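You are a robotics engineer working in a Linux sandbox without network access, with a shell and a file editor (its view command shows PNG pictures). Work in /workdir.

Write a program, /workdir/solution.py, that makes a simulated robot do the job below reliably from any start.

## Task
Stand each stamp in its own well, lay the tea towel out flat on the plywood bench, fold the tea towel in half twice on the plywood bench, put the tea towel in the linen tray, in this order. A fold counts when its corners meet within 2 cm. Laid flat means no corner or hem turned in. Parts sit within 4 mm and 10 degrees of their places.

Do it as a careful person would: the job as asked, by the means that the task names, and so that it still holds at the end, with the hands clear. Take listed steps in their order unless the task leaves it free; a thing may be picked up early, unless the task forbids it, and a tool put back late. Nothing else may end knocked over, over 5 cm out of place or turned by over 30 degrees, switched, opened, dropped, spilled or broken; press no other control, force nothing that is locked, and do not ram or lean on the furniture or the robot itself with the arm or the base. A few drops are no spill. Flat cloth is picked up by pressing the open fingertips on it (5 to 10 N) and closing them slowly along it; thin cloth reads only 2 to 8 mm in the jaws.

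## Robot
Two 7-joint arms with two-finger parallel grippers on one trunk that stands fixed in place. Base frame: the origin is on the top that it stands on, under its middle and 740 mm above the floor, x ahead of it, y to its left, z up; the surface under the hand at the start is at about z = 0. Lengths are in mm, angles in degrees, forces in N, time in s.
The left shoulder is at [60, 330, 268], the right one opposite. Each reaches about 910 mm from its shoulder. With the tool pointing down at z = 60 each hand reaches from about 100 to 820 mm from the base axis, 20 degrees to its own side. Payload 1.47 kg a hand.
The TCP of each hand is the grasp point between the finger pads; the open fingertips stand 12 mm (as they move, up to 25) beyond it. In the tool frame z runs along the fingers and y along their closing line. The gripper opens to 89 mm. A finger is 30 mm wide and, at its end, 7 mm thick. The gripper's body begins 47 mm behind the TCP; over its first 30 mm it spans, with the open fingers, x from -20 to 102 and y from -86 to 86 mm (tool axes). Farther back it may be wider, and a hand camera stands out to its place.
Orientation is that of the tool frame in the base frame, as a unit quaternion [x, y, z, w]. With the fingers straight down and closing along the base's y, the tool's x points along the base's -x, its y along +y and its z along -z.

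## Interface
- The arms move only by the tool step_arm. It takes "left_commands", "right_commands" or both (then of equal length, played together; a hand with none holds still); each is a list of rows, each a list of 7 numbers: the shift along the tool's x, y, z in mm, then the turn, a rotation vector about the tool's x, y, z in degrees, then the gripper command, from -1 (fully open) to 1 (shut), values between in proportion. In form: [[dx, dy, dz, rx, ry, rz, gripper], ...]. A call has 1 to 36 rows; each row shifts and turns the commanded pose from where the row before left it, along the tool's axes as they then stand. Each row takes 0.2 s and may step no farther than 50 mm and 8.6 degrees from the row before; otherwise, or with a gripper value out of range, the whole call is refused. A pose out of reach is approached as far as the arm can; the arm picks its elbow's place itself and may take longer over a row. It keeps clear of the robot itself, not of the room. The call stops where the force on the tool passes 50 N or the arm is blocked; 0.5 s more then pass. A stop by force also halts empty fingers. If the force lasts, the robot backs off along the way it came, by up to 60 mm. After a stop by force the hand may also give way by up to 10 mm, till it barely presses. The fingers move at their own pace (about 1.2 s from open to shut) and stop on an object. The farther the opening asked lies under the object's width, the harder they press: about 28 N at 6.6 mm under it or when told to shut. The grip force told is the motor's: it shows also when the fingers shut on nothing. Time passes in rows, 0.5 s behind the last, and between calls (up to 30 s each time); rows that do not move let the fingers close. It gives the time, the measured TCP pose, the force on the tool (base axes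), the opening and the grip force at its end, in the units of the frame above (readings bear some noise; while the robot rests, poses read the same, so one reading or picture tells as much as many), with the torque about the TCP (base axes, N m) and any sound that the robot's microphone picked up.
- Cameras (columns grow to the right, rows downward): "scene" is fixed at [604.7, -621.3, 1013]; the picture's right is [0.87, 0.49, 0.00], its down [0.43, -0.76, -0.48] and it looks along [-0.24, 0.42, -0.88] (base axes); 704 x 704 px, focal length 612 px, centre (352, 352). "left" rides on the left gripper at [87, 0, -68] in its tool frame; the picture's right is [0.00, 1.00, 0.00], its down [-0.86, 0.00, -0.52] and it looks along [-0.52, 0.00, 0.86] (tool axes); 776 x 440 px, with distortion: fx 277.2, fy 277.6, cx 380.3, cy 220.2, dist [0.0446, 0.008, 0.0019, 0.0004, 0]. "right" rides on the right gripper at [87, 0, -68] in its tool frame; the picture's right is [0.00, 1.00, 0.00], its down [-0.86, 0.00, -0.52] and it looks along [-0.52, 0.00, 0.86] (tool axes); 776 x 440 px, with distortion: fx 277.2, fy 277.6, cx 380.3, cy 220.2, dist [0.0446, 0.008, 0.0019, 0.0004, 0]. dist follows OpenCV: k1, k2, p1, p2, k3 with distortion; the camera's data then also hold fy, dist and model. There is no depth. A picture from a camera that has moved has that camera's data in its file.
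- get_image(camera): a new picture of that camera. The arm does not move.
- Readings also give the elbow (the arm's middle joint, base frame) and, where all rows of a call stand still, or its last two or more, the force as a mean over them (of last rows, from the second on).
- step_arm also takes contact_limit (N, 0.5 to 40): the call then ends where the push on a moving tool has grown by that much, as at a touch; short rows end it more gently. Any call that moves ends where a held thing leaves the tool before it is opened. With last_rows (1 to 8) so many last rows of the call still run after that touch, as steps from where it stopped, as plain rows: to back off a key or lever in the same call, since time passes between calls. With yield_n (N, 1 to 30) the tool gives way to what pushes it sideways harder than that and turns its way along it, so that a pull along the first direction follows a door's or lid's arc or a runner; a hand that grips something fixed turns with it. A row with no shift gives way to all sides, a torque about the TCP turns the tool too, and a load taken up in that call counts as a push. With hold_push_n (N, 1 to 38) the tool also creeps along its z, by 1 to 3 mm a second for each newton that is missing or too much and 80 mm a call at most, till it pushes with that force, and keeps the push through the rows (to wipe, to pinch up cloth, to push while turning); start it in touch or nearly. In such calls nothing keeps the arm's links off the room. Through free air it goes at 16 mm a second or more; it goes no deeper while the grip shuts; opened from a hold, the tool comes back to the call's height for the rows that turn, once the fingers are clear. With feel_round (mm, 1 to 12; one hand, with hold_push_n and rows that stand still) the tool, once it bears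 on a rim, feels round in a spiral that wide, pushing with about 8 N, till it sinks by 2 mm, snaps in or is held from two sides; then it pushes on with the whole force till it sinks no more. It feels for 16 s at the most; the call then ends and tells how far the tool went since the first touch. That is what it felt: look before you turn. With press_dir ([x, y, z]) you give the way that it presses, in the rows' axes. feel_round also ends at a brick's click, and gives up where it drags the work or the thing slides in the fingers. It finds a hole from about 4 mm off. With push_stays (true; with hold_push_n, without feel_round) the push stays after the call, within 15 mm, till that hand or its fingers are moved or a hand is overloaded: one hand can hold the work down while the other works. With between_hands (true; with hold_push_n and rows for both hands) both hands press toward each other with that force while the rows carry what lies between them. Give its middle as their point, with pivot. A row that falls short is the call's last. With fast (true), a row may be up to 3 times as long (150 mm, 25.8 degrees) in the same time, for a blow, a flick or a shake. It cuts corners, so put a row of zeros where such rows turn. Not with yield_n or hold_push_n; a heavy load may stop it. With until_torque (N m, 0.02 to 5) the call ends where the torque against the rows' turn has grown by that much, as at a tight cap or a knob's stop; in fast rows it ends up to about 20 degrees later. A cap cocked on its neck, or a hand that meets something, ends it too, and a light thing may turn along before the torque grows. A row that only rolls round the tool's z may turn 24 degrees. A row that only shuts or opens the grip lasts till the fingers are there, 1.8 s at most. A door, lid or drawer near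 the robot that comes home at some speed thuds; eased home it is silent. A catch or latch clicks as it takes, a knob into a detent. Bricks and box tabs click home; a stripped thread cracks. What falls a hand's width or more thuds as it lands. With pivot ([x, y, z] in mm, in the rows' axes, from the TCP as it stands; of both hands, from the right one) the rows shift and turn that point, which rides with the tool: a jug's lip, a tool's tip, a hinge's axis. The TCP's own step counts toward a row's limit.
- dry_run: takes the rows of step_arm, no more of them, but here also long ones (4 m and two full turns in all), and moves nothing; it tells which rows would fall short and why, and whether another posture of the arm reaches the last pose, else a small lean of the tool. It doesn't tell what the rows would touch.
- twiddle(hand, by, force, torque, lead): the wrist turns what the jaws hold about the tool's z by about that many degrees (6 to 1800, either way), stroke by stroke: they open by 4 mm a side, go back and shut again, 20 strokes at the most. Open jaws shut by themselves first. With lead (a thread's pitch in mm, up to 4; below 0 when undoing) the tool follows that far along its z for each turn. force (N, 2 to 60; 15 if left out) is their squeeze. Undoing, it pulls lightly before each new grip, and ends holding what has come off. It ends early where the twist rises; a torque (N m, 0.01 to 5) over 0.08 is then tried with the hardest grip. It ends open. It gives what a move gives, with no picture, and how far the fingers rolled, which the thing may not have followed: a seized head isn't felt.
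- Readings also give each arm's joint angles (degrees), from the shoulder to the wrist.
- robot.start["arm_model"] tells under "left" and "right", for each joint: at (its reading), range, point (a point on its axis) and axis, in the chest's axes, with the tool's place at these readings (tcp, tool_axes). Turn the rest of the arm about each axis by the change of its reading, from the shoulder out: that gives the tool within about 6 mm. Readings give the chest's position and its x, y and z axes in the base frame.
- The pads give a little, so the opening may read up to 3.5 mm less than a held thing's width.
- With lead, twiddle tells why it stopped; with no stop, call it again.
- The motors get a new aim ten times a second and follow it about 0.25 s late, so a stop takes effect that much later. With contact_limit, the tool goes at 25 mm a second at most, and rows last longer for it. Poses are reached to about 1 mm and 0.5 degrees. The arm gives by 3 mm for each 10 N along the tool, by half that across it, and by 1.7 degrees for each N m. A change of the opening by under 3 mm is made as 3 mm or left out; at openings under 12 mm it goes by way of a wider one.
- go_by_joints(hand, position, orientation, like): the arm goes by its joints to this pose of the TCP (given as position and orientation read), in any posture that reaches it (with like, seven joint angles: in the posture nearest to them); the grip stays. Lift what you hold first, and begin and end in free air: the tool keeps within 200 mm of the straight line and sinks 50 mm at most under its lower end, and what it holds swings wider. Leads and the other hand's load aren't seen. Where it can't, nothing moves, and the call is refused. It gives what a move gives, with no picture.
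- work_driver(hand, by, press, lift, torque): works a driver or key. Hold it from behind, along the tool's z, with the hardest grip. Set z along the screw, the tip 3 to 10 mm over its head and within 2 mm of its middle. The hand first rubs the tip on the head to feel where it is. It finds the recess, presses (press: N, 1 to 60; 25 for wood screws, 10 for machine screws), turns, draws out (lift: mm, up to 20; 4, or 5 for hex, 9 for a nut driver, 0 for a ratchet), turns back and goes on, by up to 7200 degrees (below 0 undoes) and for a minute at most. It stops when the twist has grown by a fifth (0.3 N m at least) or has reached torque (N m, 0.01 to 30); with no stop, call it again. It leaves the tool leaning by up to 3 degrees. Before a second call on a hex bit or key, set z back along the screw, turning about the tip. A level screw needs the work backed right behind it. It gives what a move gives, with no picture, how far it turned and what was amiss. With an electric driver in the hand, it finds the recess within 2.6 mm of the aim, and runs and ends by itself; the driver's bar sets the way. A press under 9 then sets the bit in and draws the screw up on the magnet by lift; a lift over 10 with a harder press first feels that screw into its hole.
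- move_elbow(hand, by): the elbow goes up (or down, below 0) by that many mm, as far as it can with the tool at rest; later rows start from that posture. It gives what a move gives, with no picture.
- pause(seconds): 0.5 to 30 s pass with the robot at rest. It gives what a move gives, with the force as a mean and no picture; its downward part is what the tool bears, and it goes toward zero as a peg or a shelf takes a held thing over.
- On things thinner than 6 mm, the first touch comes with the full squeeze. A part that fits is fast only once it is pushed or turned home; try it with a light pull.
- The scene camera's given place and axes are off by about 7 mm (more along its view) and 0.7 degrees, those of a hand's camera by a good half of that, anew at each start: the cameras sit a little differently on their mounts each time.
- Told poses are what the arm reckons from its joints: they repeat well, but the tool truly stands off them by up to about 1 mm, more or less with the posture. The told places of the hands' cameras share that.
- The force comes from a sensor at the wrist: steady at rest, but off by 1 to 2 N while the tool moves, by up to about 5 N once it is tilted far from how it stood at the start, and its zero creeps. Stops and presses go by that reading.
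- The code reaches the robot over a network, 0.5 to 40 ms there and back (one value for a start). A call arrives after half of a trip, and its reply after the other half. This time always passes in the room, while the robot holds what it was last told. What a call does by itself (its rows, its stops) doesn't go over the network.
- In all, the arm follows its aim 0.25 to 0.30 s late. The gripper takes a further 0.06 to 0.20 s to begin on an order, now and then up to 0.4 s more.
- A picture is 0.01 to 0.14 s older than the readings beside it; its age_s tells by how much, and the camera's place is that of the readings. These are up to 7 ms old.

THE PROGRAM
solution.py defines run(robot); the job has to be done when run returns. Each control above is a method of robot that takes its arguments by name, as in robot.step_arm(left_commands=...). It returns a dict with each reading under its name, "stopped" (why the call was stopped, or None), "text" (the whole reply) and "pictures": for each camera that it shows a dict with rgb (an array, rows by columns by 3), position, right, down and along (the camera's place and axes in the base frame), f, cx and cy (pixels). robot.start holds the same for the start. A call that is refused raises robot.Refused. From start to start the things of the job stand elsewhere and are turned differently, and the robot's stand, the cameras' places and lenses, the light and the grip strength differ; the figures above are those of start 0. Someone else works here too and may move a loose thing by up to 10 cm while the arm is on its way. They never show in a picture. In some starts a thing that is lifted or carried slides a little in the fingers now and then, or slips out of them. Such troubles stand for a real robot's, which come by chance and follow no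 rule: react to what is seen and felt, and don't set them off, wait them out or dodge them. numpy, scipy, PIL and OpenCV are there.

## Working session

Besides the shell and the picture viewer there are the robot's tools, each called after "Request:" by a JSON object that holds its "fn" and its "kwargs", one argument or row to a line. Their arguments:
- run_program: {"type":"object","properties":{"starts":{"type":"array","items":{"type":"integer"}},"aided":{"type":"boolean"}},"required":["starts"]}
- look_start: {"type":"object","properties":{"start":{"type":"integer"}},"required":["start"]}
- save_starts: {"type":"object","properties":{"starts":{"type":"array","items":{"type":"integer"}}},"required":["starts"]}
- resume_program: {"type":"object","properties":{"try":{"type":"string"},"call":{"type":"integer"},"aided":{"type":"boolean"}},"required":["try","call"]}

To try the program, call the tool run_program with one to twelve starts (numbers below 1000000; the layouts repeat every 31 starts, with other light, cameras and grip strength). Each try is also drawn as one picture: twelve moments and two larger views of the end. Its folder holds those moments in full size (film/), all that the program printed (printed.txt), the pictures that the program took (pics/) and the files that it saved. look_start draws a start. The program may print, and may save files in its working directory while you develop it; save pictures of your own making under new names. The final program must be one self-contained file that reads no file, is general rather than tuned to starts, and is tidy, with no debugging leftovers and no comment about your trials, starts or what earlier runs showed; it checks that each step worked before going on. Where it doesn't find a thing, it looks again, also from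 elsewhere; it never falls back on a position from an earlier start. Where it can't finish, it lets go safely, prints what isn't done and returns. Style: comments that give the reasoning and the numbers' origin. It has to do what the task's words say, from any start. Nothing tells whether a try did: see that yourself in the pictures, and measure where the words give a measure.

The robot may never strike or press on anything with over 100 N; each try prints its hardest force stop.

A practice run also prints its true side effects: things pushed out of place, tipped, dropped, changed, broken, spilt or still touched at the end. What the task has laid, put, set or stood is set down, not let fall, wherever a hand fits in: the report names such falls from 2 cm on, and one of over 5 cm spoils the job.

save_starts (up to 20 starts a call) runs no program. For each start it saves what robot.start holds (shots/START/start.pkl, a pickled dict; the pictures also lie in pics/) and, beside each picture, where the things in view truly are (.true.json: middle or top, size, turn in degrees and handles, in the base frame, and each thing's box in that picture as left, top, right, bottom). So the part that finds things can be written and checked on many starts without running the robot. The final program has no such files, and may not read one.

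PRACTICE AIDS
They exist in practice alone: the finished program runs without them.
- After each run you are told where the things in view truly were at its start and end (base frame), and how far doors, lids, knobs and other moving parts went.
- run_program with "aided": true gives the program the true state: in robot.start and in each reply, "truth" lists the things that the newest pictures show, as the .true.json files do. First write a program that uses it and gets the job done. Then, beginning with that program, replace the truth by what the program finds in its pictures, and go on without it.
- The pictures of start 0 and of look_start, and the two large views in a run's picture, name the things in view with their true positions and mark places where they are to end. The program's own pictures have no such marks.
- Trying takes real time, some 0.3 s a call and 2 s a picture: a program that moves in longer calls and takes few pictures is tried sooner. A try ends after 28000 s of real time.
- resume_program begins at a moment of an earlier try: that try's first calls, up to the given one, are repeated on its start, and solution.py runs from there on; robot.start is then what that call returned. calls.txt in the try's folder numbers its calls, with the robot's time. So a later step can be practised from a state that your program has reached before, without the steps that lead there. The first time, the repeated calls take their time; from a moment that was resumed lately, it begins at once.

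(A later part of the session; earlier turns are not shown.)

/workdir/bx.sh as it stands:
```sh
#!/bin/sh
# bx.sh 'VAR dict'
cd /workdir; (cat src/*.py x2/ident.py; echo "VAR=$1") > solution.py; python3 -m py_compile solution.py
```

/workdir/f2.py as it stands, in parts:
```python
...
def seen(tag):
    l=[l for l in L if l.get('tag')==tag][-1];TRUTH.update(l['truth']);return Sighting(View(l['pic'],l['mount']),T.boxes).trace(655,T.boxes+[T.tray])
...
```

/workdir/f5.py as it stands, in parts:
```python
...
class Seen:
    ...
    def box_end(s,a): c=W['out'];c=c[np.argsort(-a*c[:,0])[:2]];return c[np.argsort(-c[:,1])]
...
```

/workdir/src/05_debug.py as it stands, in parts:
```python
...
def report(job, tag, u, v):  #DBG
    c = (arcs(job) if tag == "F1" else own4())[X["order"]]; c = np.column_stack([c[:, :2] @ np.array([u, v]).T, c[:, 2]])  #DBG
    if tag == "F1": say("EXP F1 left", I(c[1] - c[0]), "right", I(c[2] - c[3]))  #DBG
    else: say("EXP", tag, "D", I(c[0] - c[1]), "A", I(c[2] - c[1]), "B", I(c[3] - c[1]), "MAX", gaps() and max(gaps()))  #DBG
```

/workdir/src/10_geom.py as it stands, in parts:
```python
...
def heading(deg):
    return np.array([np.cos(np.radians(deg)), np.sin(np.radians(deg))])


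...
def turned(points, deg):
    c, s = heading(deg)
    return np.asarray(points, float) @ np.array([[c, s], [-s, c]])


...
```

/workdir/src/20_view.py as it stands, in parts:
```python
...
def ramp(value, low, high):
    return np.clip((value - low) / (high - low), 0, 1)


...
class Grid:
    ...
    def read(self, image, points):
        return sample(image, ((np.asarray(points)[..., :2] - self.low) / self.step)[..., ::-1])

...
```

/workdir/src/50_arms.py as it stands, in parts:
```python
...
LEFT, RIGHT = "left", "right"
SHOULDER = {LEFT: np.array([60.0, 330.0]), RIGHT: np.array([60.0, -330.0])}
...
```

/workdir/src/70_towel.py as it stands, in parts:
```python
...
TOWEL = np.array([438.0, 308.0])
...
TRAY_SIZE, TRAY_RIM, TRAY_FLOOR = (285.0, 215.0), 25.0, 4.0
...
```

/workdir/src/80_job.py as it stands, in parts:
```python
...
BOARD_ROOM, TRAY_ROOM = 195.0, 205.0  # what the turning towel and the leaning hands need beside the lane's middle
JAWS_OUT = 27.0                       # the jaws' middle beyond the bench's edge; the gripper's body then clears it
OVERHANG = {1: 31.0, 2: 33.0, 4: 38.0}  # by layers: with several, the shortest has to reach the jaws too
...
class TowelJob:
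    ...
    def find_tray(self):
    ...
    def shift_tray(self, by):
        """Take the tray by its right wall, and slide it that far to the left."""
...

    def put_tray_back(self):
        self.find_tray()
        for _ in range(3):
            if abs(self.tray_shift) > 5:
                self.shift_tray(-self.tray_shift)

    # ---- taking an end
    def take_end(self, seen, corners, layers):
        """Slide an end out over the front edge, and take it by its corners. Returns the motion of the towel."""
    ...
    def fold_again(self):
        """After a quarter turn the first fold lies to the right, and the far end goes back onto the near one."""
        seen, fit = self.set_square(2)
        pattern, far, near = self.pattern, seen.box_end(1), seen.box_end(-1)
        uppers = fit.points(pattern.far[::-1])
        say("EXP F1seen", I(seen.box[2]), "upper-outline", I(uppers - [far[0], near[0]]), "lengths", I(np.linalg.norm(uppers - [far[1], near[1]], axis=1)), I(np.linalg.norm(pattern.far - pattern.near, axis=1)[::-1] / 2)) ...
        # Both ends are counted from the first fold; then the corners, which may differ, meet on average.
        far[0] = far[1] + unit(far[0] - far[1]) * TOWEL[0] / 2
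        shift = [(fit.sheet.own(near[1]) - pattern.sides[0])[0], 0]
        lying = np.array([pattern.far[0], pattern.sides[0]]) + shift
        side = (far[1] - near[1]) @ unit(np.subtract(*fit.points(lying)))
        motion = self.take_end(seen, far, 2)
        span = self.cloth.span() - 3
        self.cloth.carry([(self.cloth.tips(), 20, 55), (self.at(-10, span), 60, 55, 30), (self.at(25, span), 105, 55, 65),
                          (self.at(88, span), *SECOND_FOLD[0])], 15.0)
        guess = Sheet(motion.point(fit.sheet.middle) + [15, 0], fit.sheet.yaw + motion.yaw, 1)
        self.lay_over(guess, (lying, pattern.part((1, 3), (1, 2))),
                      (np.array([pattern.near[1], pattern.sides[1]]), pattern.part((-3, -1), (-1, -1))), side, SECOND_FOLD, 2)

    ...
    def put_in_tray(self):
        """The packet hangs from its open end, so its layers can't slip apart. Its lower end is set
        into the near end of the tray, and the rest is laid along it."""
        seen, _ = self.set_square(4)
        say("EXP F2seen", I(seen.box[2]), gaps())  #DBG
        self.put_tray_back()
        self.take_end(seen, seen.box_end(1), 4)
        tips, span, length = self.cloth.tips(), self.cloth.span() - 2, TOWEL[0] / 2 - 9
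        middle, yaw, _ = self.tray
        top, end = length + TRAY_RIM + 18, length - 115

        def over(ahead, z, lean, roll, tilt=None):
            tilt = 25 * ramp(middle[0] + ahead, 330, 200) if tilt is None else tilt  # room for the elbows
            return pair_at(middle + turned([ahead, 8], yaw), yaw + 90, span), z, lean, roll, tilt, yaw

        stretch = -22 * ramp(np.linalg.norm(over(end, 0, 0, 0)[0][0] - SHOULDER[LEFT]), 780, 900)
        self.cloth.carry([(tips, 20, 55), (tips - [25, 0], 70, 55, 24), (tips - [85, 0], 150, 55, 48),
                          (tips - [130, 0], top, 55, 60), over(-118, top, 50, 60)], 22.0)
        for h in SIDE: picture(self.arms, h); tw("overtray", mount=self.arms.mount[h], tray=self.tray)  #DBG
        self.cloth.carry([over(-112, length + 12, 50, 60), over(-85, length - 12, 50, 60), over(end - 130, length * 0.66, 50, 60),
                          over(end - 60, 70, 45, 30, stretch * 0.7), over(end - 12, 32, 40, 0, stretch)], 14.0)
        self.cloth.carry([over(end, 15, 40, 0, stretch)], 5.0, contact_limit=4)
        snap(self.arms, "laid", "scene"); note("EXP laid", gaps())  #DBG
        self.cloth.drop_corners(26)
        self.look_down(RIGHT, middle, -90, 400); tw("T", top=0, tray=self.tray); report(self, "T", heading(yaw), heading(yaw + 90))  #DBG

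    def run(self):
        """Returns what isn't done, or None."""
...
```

```bash
cd /workdir && for s in 0 30; do grep -n -B22 -A14 "TRUTH F2 " runs/028_start$s/notes.txt | grep -E " t [0-9]|elbow|TRUTH" | cut -c1-250 | head -24; echo; done
```

```text
235-     t 387.5 #173 l[626.9, 51.8, 16.6, -179.9, 0.1, 55.1] w2.9 F[-0.6, -3.1, 0.9] E[301, 251, 423] r[627.0, -162.7, 15.9, -180.0, 0.1, -54.9] w2.9 F[-0.2, 3.2, 1.2] E[308, -352, 431] 
237-  TRUTH held (0.53, 18.0, [[626, 48, 14], [629, 47, 14], [321, 57, 1], [321, 29, 7]])
241-     t 394.2 #175 l[562.5, 49.2, 153.6, -270.0, 55.0, 0.0] w2.9 F[-0.3, -7.3, -2.4] E[210, 279, 520] r[562.8, -160.5, 153.9, -90.0, 55.1, -0.0] w2.3 F[0.0, 7.8, 0.7] E[210, -359, 523] 
243-  TRUTH apex (0.38, 153.0, [[561, 42, 150], [560, 41, 150], [351, 53, 1], [352, 25, 8]])
245-  TRUTH apex (0.38, 153.0, [[561, 42, 150], [560, 41, 150], [351, 53, 1], [352, 25, 8]])
248-     t 403.2 #178 l[350.9, 36.2, 33.2, -341.8, 17.4, -42.3] w2.9 F[0.3, -8.0, -1.5] E[256, 468, 444] r[351.8, -172.2, 33.6, -18.1, 17.4, 42.3] w2.3 F[0.2, 8.7, 0.4] E[116, -587, 407] 
250-  TRUTH laid (0.26, 33.0, [[351, 31, 29], [351, 32, 28], [352, 55, 1], [351, 27, 4]])
252-  TRUTH laid (0.26, 33.0, [[351, 31, 29], [351, 32, 28], [352, 55, 1], [351, 27, 4]])
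253-     t 404.7 #181 l[355.4, 29.7, 39.3, -341.7, 17.4, -42.2] w23.9 F[-0.3, -0.3, -1.9] E[254, 465, 448] r[356.5, -165.6, 40.2, -18.1, 17.5, 42.3] w23.6 F[0.0, 0.7, 0.1] E[120, -584, 411] 
254-     t 406.9 #182 l[355.5, 58.5, 67.4, -341.6, 17.4, -42.1] w23.9 F[-0.2, -0.4, -2.0] E[210, 500, 460] r[356.7, -194.4, 68.6, -18.1, 17.5, 42.2] w23.6 F[-0.1, 0.8, 0.5] E[66, -592, 409] 
255-     t 408.5 #183 l[355.5, 58.9, 137.2, -341.6, 17.3, -42.1] w23.9 F[-0.3, -0.1, -1.7] E[152, 520, 477] r[356.8, -194.6, 138.7, -18.1, 17.5, 42.2] w23.6 F[0.0, 0.8, 0.1] E[22, -593, 400] 
257:  TRUTH F2 (0.28, 25.0, [[342, 31, 12], [338, 30, 6], [353, 54, 1], [351, 26, 3]])
259-     elbow right -266 [22.0, -593.8, 400.0] [20.1, -471.1, 526.9] [ 0.7 -1.   0.2 -0.  -0.  -0.2  0. ] 410.2
260-     t 417.6 #186 r[380.0, -430.2, 380.1, -200.0, 0.0, -0.0] w88.4 F[0.0, 0.3, 0.1] E[-34, -431, 532] 
261-     elbow left 210 [152.1, 520.9, 477.2] [108.1, 429.0, 544.0] [ 0.   0.2 -0.9 -0.2 -0.1  0.1  0. ] 419.4
262-     t 428.0 #188 l[423.8, -67.3, 54.8, -180.0, -0.0, -0.0] w79.6 F[0.3, 0.4, 0.1] E[106, 131, 483] 
263-     t 429.8 #189 l[423.8, -67.3, 25.1, -180.0, -0.0, -0.0] w79.6 F[0.3, 0.5, 0.2] E[110, 119, 470] 
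264-     t 431.1 #190 l[424.6, -67.1, 19.9, -180.1, 0.0, 0.0] w79.9 F[-0.1, 0.9, 3.2] E[111, 117, 469] 
266-     t 433.1 #191 l[453.1, -55.4, 19.7, -180.1, 0.0, 0.0] w79.9 F[-1.3, 0.4, 4.6] E[127, 114, 462] 
267-     t 438.5 #192 l[454.1, -55.1, 19.9, -269.7, 0.1, -0.2] w79.9 F[0.1, -0.1, 3.9] E[153, 139, 477] 
268-     t 440.1 #193 l[453.9, -54.7, 54.5, -269.7, 0.1, -0.2] w79.6 F[0.4, 0.3, 0.1] E[144, 151, 491] 
269-     elbow left -69 [144.1, 151.0, 491.2] [160.0, 166.9, 496.0] [-0.5  0.8 -1.5  0.  -0.1  0.1  0. ] 441.1
270-     t 444.4 #195 l[400.2, 220.2, 299.7, -240.1, -0.0, -0.0] w86.4 F[0.4, 0.3, 0.2] E[37, 445, 542] 
271-     elbow left 102 [37.1, 445.0, 542.0] [-2.1, 361.9, 557.0] [ 0.9  0.2 -0.6 -0.4 -0.  -0.1  0. ] 445.8

288-     t 469.8 #212 l[676.3, 4.8, 16.9, -179.9, 0.1, 55.2] w2.6 F[0.2, -2.4, 2.6] E[332, 282, 379] r[676.8, -209.2, 16.9, -180.0, 0.1, -55.1] w2.6 F[-0.1, 2.9, 3.3] E[325, -376, 392] 
290-  TRUTH held (0.49, 23.0, [[365, -2, 1], [362, -19, 1], [668, 3, 17], [677, 1, 17]])
294-     t 476.5 #214 l[611.8, 1.9, 153.7, -269.9, 55.0, 0.1] w2.3 F[0.3, -6.4, -0.7] E[261, 310, 487] r[612.0, -206.4, 153.7, -89.9, 55.1, -0.1] w2.6 F[-0.6, 7.4, -0.1] E[241, -386, 497] 
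296-  TRUTH apex (0.38, 151.0, [[377, 3, 1], [373, -14, 1], [610, 1, 147], [610, -4, 151]])
298-  TRUTH apex (0.38, 151.0, [[377, 3, 1], [373, -14, 1], [610, 1, 147], [610, -4, 151]])
301-     t 485.1 #217 l[375.0, -8.9, 39.2, -341.8, 17.4, -42.2] w2.3 F[1.2, -7.9, -0.7] E[278, 431, 442] r[396.8, -214.8, 38.9, -18.2, 17.5, 42.2] w2.6 F[-1.2, 8.6, 0.3] E[102, -601, 382] 
303-  TRUTH laid (0.25, 37.0, [[369, 6, 1], [368, -15, 1], [381, -9, 37], [378, -11, 36]])
305-  TRUTH laid (0.25, 37.0, [[369, 6, 1], [368, -15, 1], [381, -9, 37], [378, -11, 36]])
306-     t 486.6 #220 l[379.8, -15.3, 45.3, -341.7, 17.4, -42.1] w23.8 F[0.1, 0.6, -0.5] E[275, 426, 448] r[401.5, -208.4, 45.0, -18.3, 17.5, 42.1] w24.1 F[-0.7, 0.2, 0.0] E[105, -599, 387] 
307-     t 488.8 #221 l[380.0, 13.5, 73.3, -341.7, 17.4, -41.9] w23.8 F[0.0, 0.1, -0.6] E[243, 461, 463] r[401.7, -237.2, 73.1, -18.4, 17.5, 42.1] w24.1 F[-0.6, -0.1, -0.4] E[65, -603, 387] 
308-     t 490.3 #222 l[380.2, 13.9, 143.0, -341.6, 17.4, -41.9] w23.8 F[0.1, 0.3, -0.4] E[194, 482, 484] r[401.7, -237.4, 142.9, -18.4, 17.5, 42.0] w24.1 F[-0.5, 0.3, -0.3] E[36, -598, 395] 
310:  TRUTH F2 (0.26, 26.0, [[370, 5, 1], [368, -17, 1], [369, -11, 8], [362, -15, 9]])
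312-     elbow right -266 [36.2, -598.1, 395.0] [46.1, -480.9, 524.1] [-0.3 -1.1 -0.4 -0.1 -0.  -0.2  0. ] 491.9
313-     t 499.3 #225 r[379.9, -430.2, 379.9, -200.0, 0.1, -0.0] w88.4 F[-0.7, 0.1, -0.1] E[-36, -430, 531] 
314-     elbow left 195 [196.0, 483.9, 484.2] [147.1, 404.0, 542.9] [ 0.6  0.8 -0.3  0.  -0.1  0.   0. ] 501.0
315-     t 507.9 #227 l[457.4, -102.6, 55.1, -180.1, 0.1, -0.1] w80.5 F[-0.1, -0.2, -0.1] E[251, 221, 469] 
316-     t 509.6 #228 l[457.6, -102.6, 25.2, -180.1, 0.1, -0.1] w80.5 F[-0.1, -0.3, -0.1] E[259, 215, 456] 
317-     t 511.0 #229 l[458.0, -102.3, 19.2, -180.3, 0.3, -0.1] w80.9 F[-0.5, 0.3, 2.4] E[261, 213, 454] 
319-     t 513.4 #230 l[502.1, -100.7, 19.3, -180.3, 0.0, 0.2] w79.5 F[-1.5, -0.9, 3.9] E[276, 210, 433] 
320-     t 516.7 #231 l[504.0, -99.9, 19.3, -269.6, 0.1, 0.1] w79.5 F[-0.2, -0.4, 4.6] E[301, 235, 415] 
321-     t 518.3 #232 l[503.7, -99.8, 53.8, -269.6, 0.1, 0.1] w78.9 F[-0.1, -0.4, -0.3] E[292, 241, 431] 
322-     elbow left 98 [292.9, 241.1, 431.2] [247.1, 193.9, 456.0] [-0.9  0.7 -2.  -0.1 -0.1  0.1  0. ] 519.5
323-     t 523.0 #234 l[400.3, 220.0, 299.9, -240.1, -0.1, 0.0] w88.8 F[0.0, -0.4, 0.0] E[-6, 342, 558] 
324-     t 525.3 #235 l[502.5, -56.4, 289.8, -270.1, 16.0, -0.0] w88.8 F[0.0, 0.1, -0.2] E[164, 268, 539] 
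```

```bash
cd /workdir && python3 - <<'E'
s=open('src/80_job.py').read()
s=s.replace('''    def put_tray_back(self):
        self.find_tray()
        for _ in range(3):
            if abs(self.tray_shift) > 5:
                self.shift_tray(-self.tray_shift)
''','''    def place_tray(self, shift, slack):
        """Bring the tray to that far left of its own place."""
        for _ in range(3):
            if abs(shift - self.tray_shift) > slack:
                self.shift_tray(shift - self.tray_shift)
''')
s=s.replace('''        self.put_tray_back()
        self.take_end(seen, seen.box_end(1), 4)
        tips, span, length = self.cloth.tips(), self.cloth.span() - 2, TOWEL[0] / 2 - 9
        middle, yaw, _ = self.tray
        top, end = length + TRAY_RIM + 18, length - 115
''','''        length = TOWEL[0] / 2 - 9
        top, end = length + TRAY_RIM + 18, length - 115
        self.find_tray()
        x, y = self.tray[0] + turned([end, 56], self.tray[1]) - SHOULDER[LEFT]  # where the left hand has to go
        self.place_tray(max(0, self.tray_shift - y - np.sqrt(LEANING_REACH ** 2 - x ** 2)), 8)
        self.take_end(seen, seen.box_end(1), 4)
        tips, span = self.cloth.tips(), self.cloth.span() - 2
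        middle, yaw, _ = self.tray
''')
s=s.replace('''        stretch = -22 * ramp(np.linalg.norm(over(end, 0, 0, 0)[0][0] - SHOULDER[LEFT]), 780, 900)
''','''        stretch = -20 * ramp(np.linalg.norm(over(end, 0, 0, 0)[0][0] - SHOULDER[LEFT]), 740, LEANING_REACH)
''')
s=s.replace('''report(self, "T", heading(yaw), heading(yaw + 90))  #DBG
''','''report(self, "T", heading(yaw), heading(yaw + 90))  #DBG
        self.place_tray(0, 25)
''')
s=s.replace('''JAWS_OUT = 27.0 ''','''LEANING_REACH = 845.0                 # from the shoulder to the fingertips of a hand that leans in by 40 degrees
JAWS_OUT = 27.0 ''')
s=s.replace('''        motion = self.take_end(seen, far, 2)
''','''        # The towel is narrower now, and the left elbow will swing out toward the wall.
        self.lane = np.clip(self.board_side - 235, self.lane - 40, self.lane)
        motion = self.take_end(seen, far, 2)
''')
open('src/80_job.py','w').write(s)
E
./bx.sh '{}'; (python3 f5.py 0,1,2,3,4,5,6,7,8,9,10,11,12,13,14,15 > /tmp/a.txt & python3 f5.py 16,17,18,19,20,21,22,23,24,25,26,27,28,29,30 > /tmp/b.txt; wait); cat /tmp/a.txt /tmp/b.txt | grep -v "BAD lay2\|BAD after2" | cut -c1-250
```

```text
start 0
    None lane -55 shift 0 rows 2098 elbow x min -70 y max 522 wall 660.0
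start 1
    None lane -5 shift 0 rows 2107 elbow x min -34 y max 491 wall 710.0
start 2
   BAD slide1 {'right': ([234, -137, 91, -179, -5, 0], [0, 0], [2, -39, 44, 161, 35, 58, 17], [-100, -299, 516])}
    None lane -55 shift 0 rows 2215 elbow x min -63 y max 522 wall 660.0
start 3
    None lane -155 shift 14 rows 2178 elbow x min -63 y max 546 wall 560.0
start 4
    None lane -105 shift 0 rows 2199 elbow x min -35 y max 528 wall 610.0
start 5
    None lane -55 shift 0 rows 2097 elbow x min -71 y max 522 wall 660.0
start 6
    None lane -105 shift 0 rows 2221 elbow x min -111 y max 538 wall 610.0
start 7
    None lane -155 shift 0 rows 2246 elbow x min -39 y max 544 wall 560.0
start 8
    None lane -105 shift 0 rows 2236 elbow x min -36 y max 528 wall 610.0
start 9
    None lane -105 shift 0 rows 2225 elbow x min -36 y max 528 wall 610.0
start 10
    None lane -155 shift 0 rows 2244 elbow x min -63 y max 546 wall 560.0
start 11
    None lane -105 shift 0 rows 2100 elbow x min -36 y max 528 wall 610.0
start 12
    None lane -105 shift 0 rows 2111 elbow x min -111 y max 538 wall 610.0
start 13
    None lane -105 shift 0 rows 2223 elbow x min -36 y max 528 wall 610.0
start 14
    None lane -55 shift 0 rows 2197 elbow x min -35 y max 509 wall 660.0
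start 15
    None lane -105 shift 0 rows 2090 elbow x min -36 y max 528 wall 610.0
start 16
    None lane -105 shift 0 rows 2103 elbow x min -36 y max 528 wall 610.0
start 17
    None lane -155 shift 0 rows 2234 elbow x min -39 y max 544 wall 560.0
start 18
   BAD low {'left': ([297, 124, 186, -253, 36, 12], [0, 0], [-22, -47, 30, 159, 61, 79, -100], [-100, 234, 499])}
    None lane -39 shift 0 rows 2136 elbow x min -92 y max 528 wall 710.0
start 19
    None lane -55 shift 0 rows 2097 elbow x min -71 y max 522 wall 660.0
start 20
    None lane -105 shift 0 rows 2246 elbow x min -38 y max 528 wall 610.0
start 21
    None lane -105 shift 0 rows 2096 elbow x min -36 y max 528 wall 610.0
start 22
    None lane -37 shift 0 rows 2099 elbow x min -36 y max 501 wall 710.0
start 23
    None lane -155 shift 0 rows 2118 elbow x min -63 y max 546 wall 560.0
start 24
    None lane -105 shift 0 rows 2112 elbow x min -36 y max 528 wall 610.0
start 25
    None lane -155 shift 0 rows 2256 elbow x min -63 y max 546 wall 560.0
start 26
    None lane -55 shift 0 rows 2101 elbow x min -69 y max 522 wall 660.0
start 27
   BAD held {'right': ([320, -317, 253, -156, 41, -31], [0, 0], [-26, -45, -15, 157, 38, 82, -81], [-103, -265, 508])}
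    None lane -5 shift 0 rows 2107 elbow x min -103 y max 491 wall 710.0
start 28
    None lane -105 shift 0 rows 2243 elbow x min -63 y max 536 wall 610.0
start 29
   BAD slide1 {'right': ([234, -137, 59, -179, -2, 0], [0, 0], [-4, -41, 57, 164, 46, 53, 12], [-110, -273, 505])}
    None lane -55 shift 0 rows 2228 elbow x min -90 y max 522 wall 660.0
start 30
    None lane -55 shift 0 rows 2084 elbow x min -40 y max 509 wall 660.0
```

```bash
cd /workdir && T="(((15,0,1),(15,0,0),(5,0,0),(15,.4,0)),((15,0,1),(15,0,0),(5,0,0),(15,.4,0)))"; ./bx.sh "{0:dict(tests=$T),1:dict(tests=$T),9:dict(tests=$T),27:dict(tests=$T),2:{},3:{},6:{},7:{},12:{},18:{},20:{},25:{}}"
```

```text
(no output)
```

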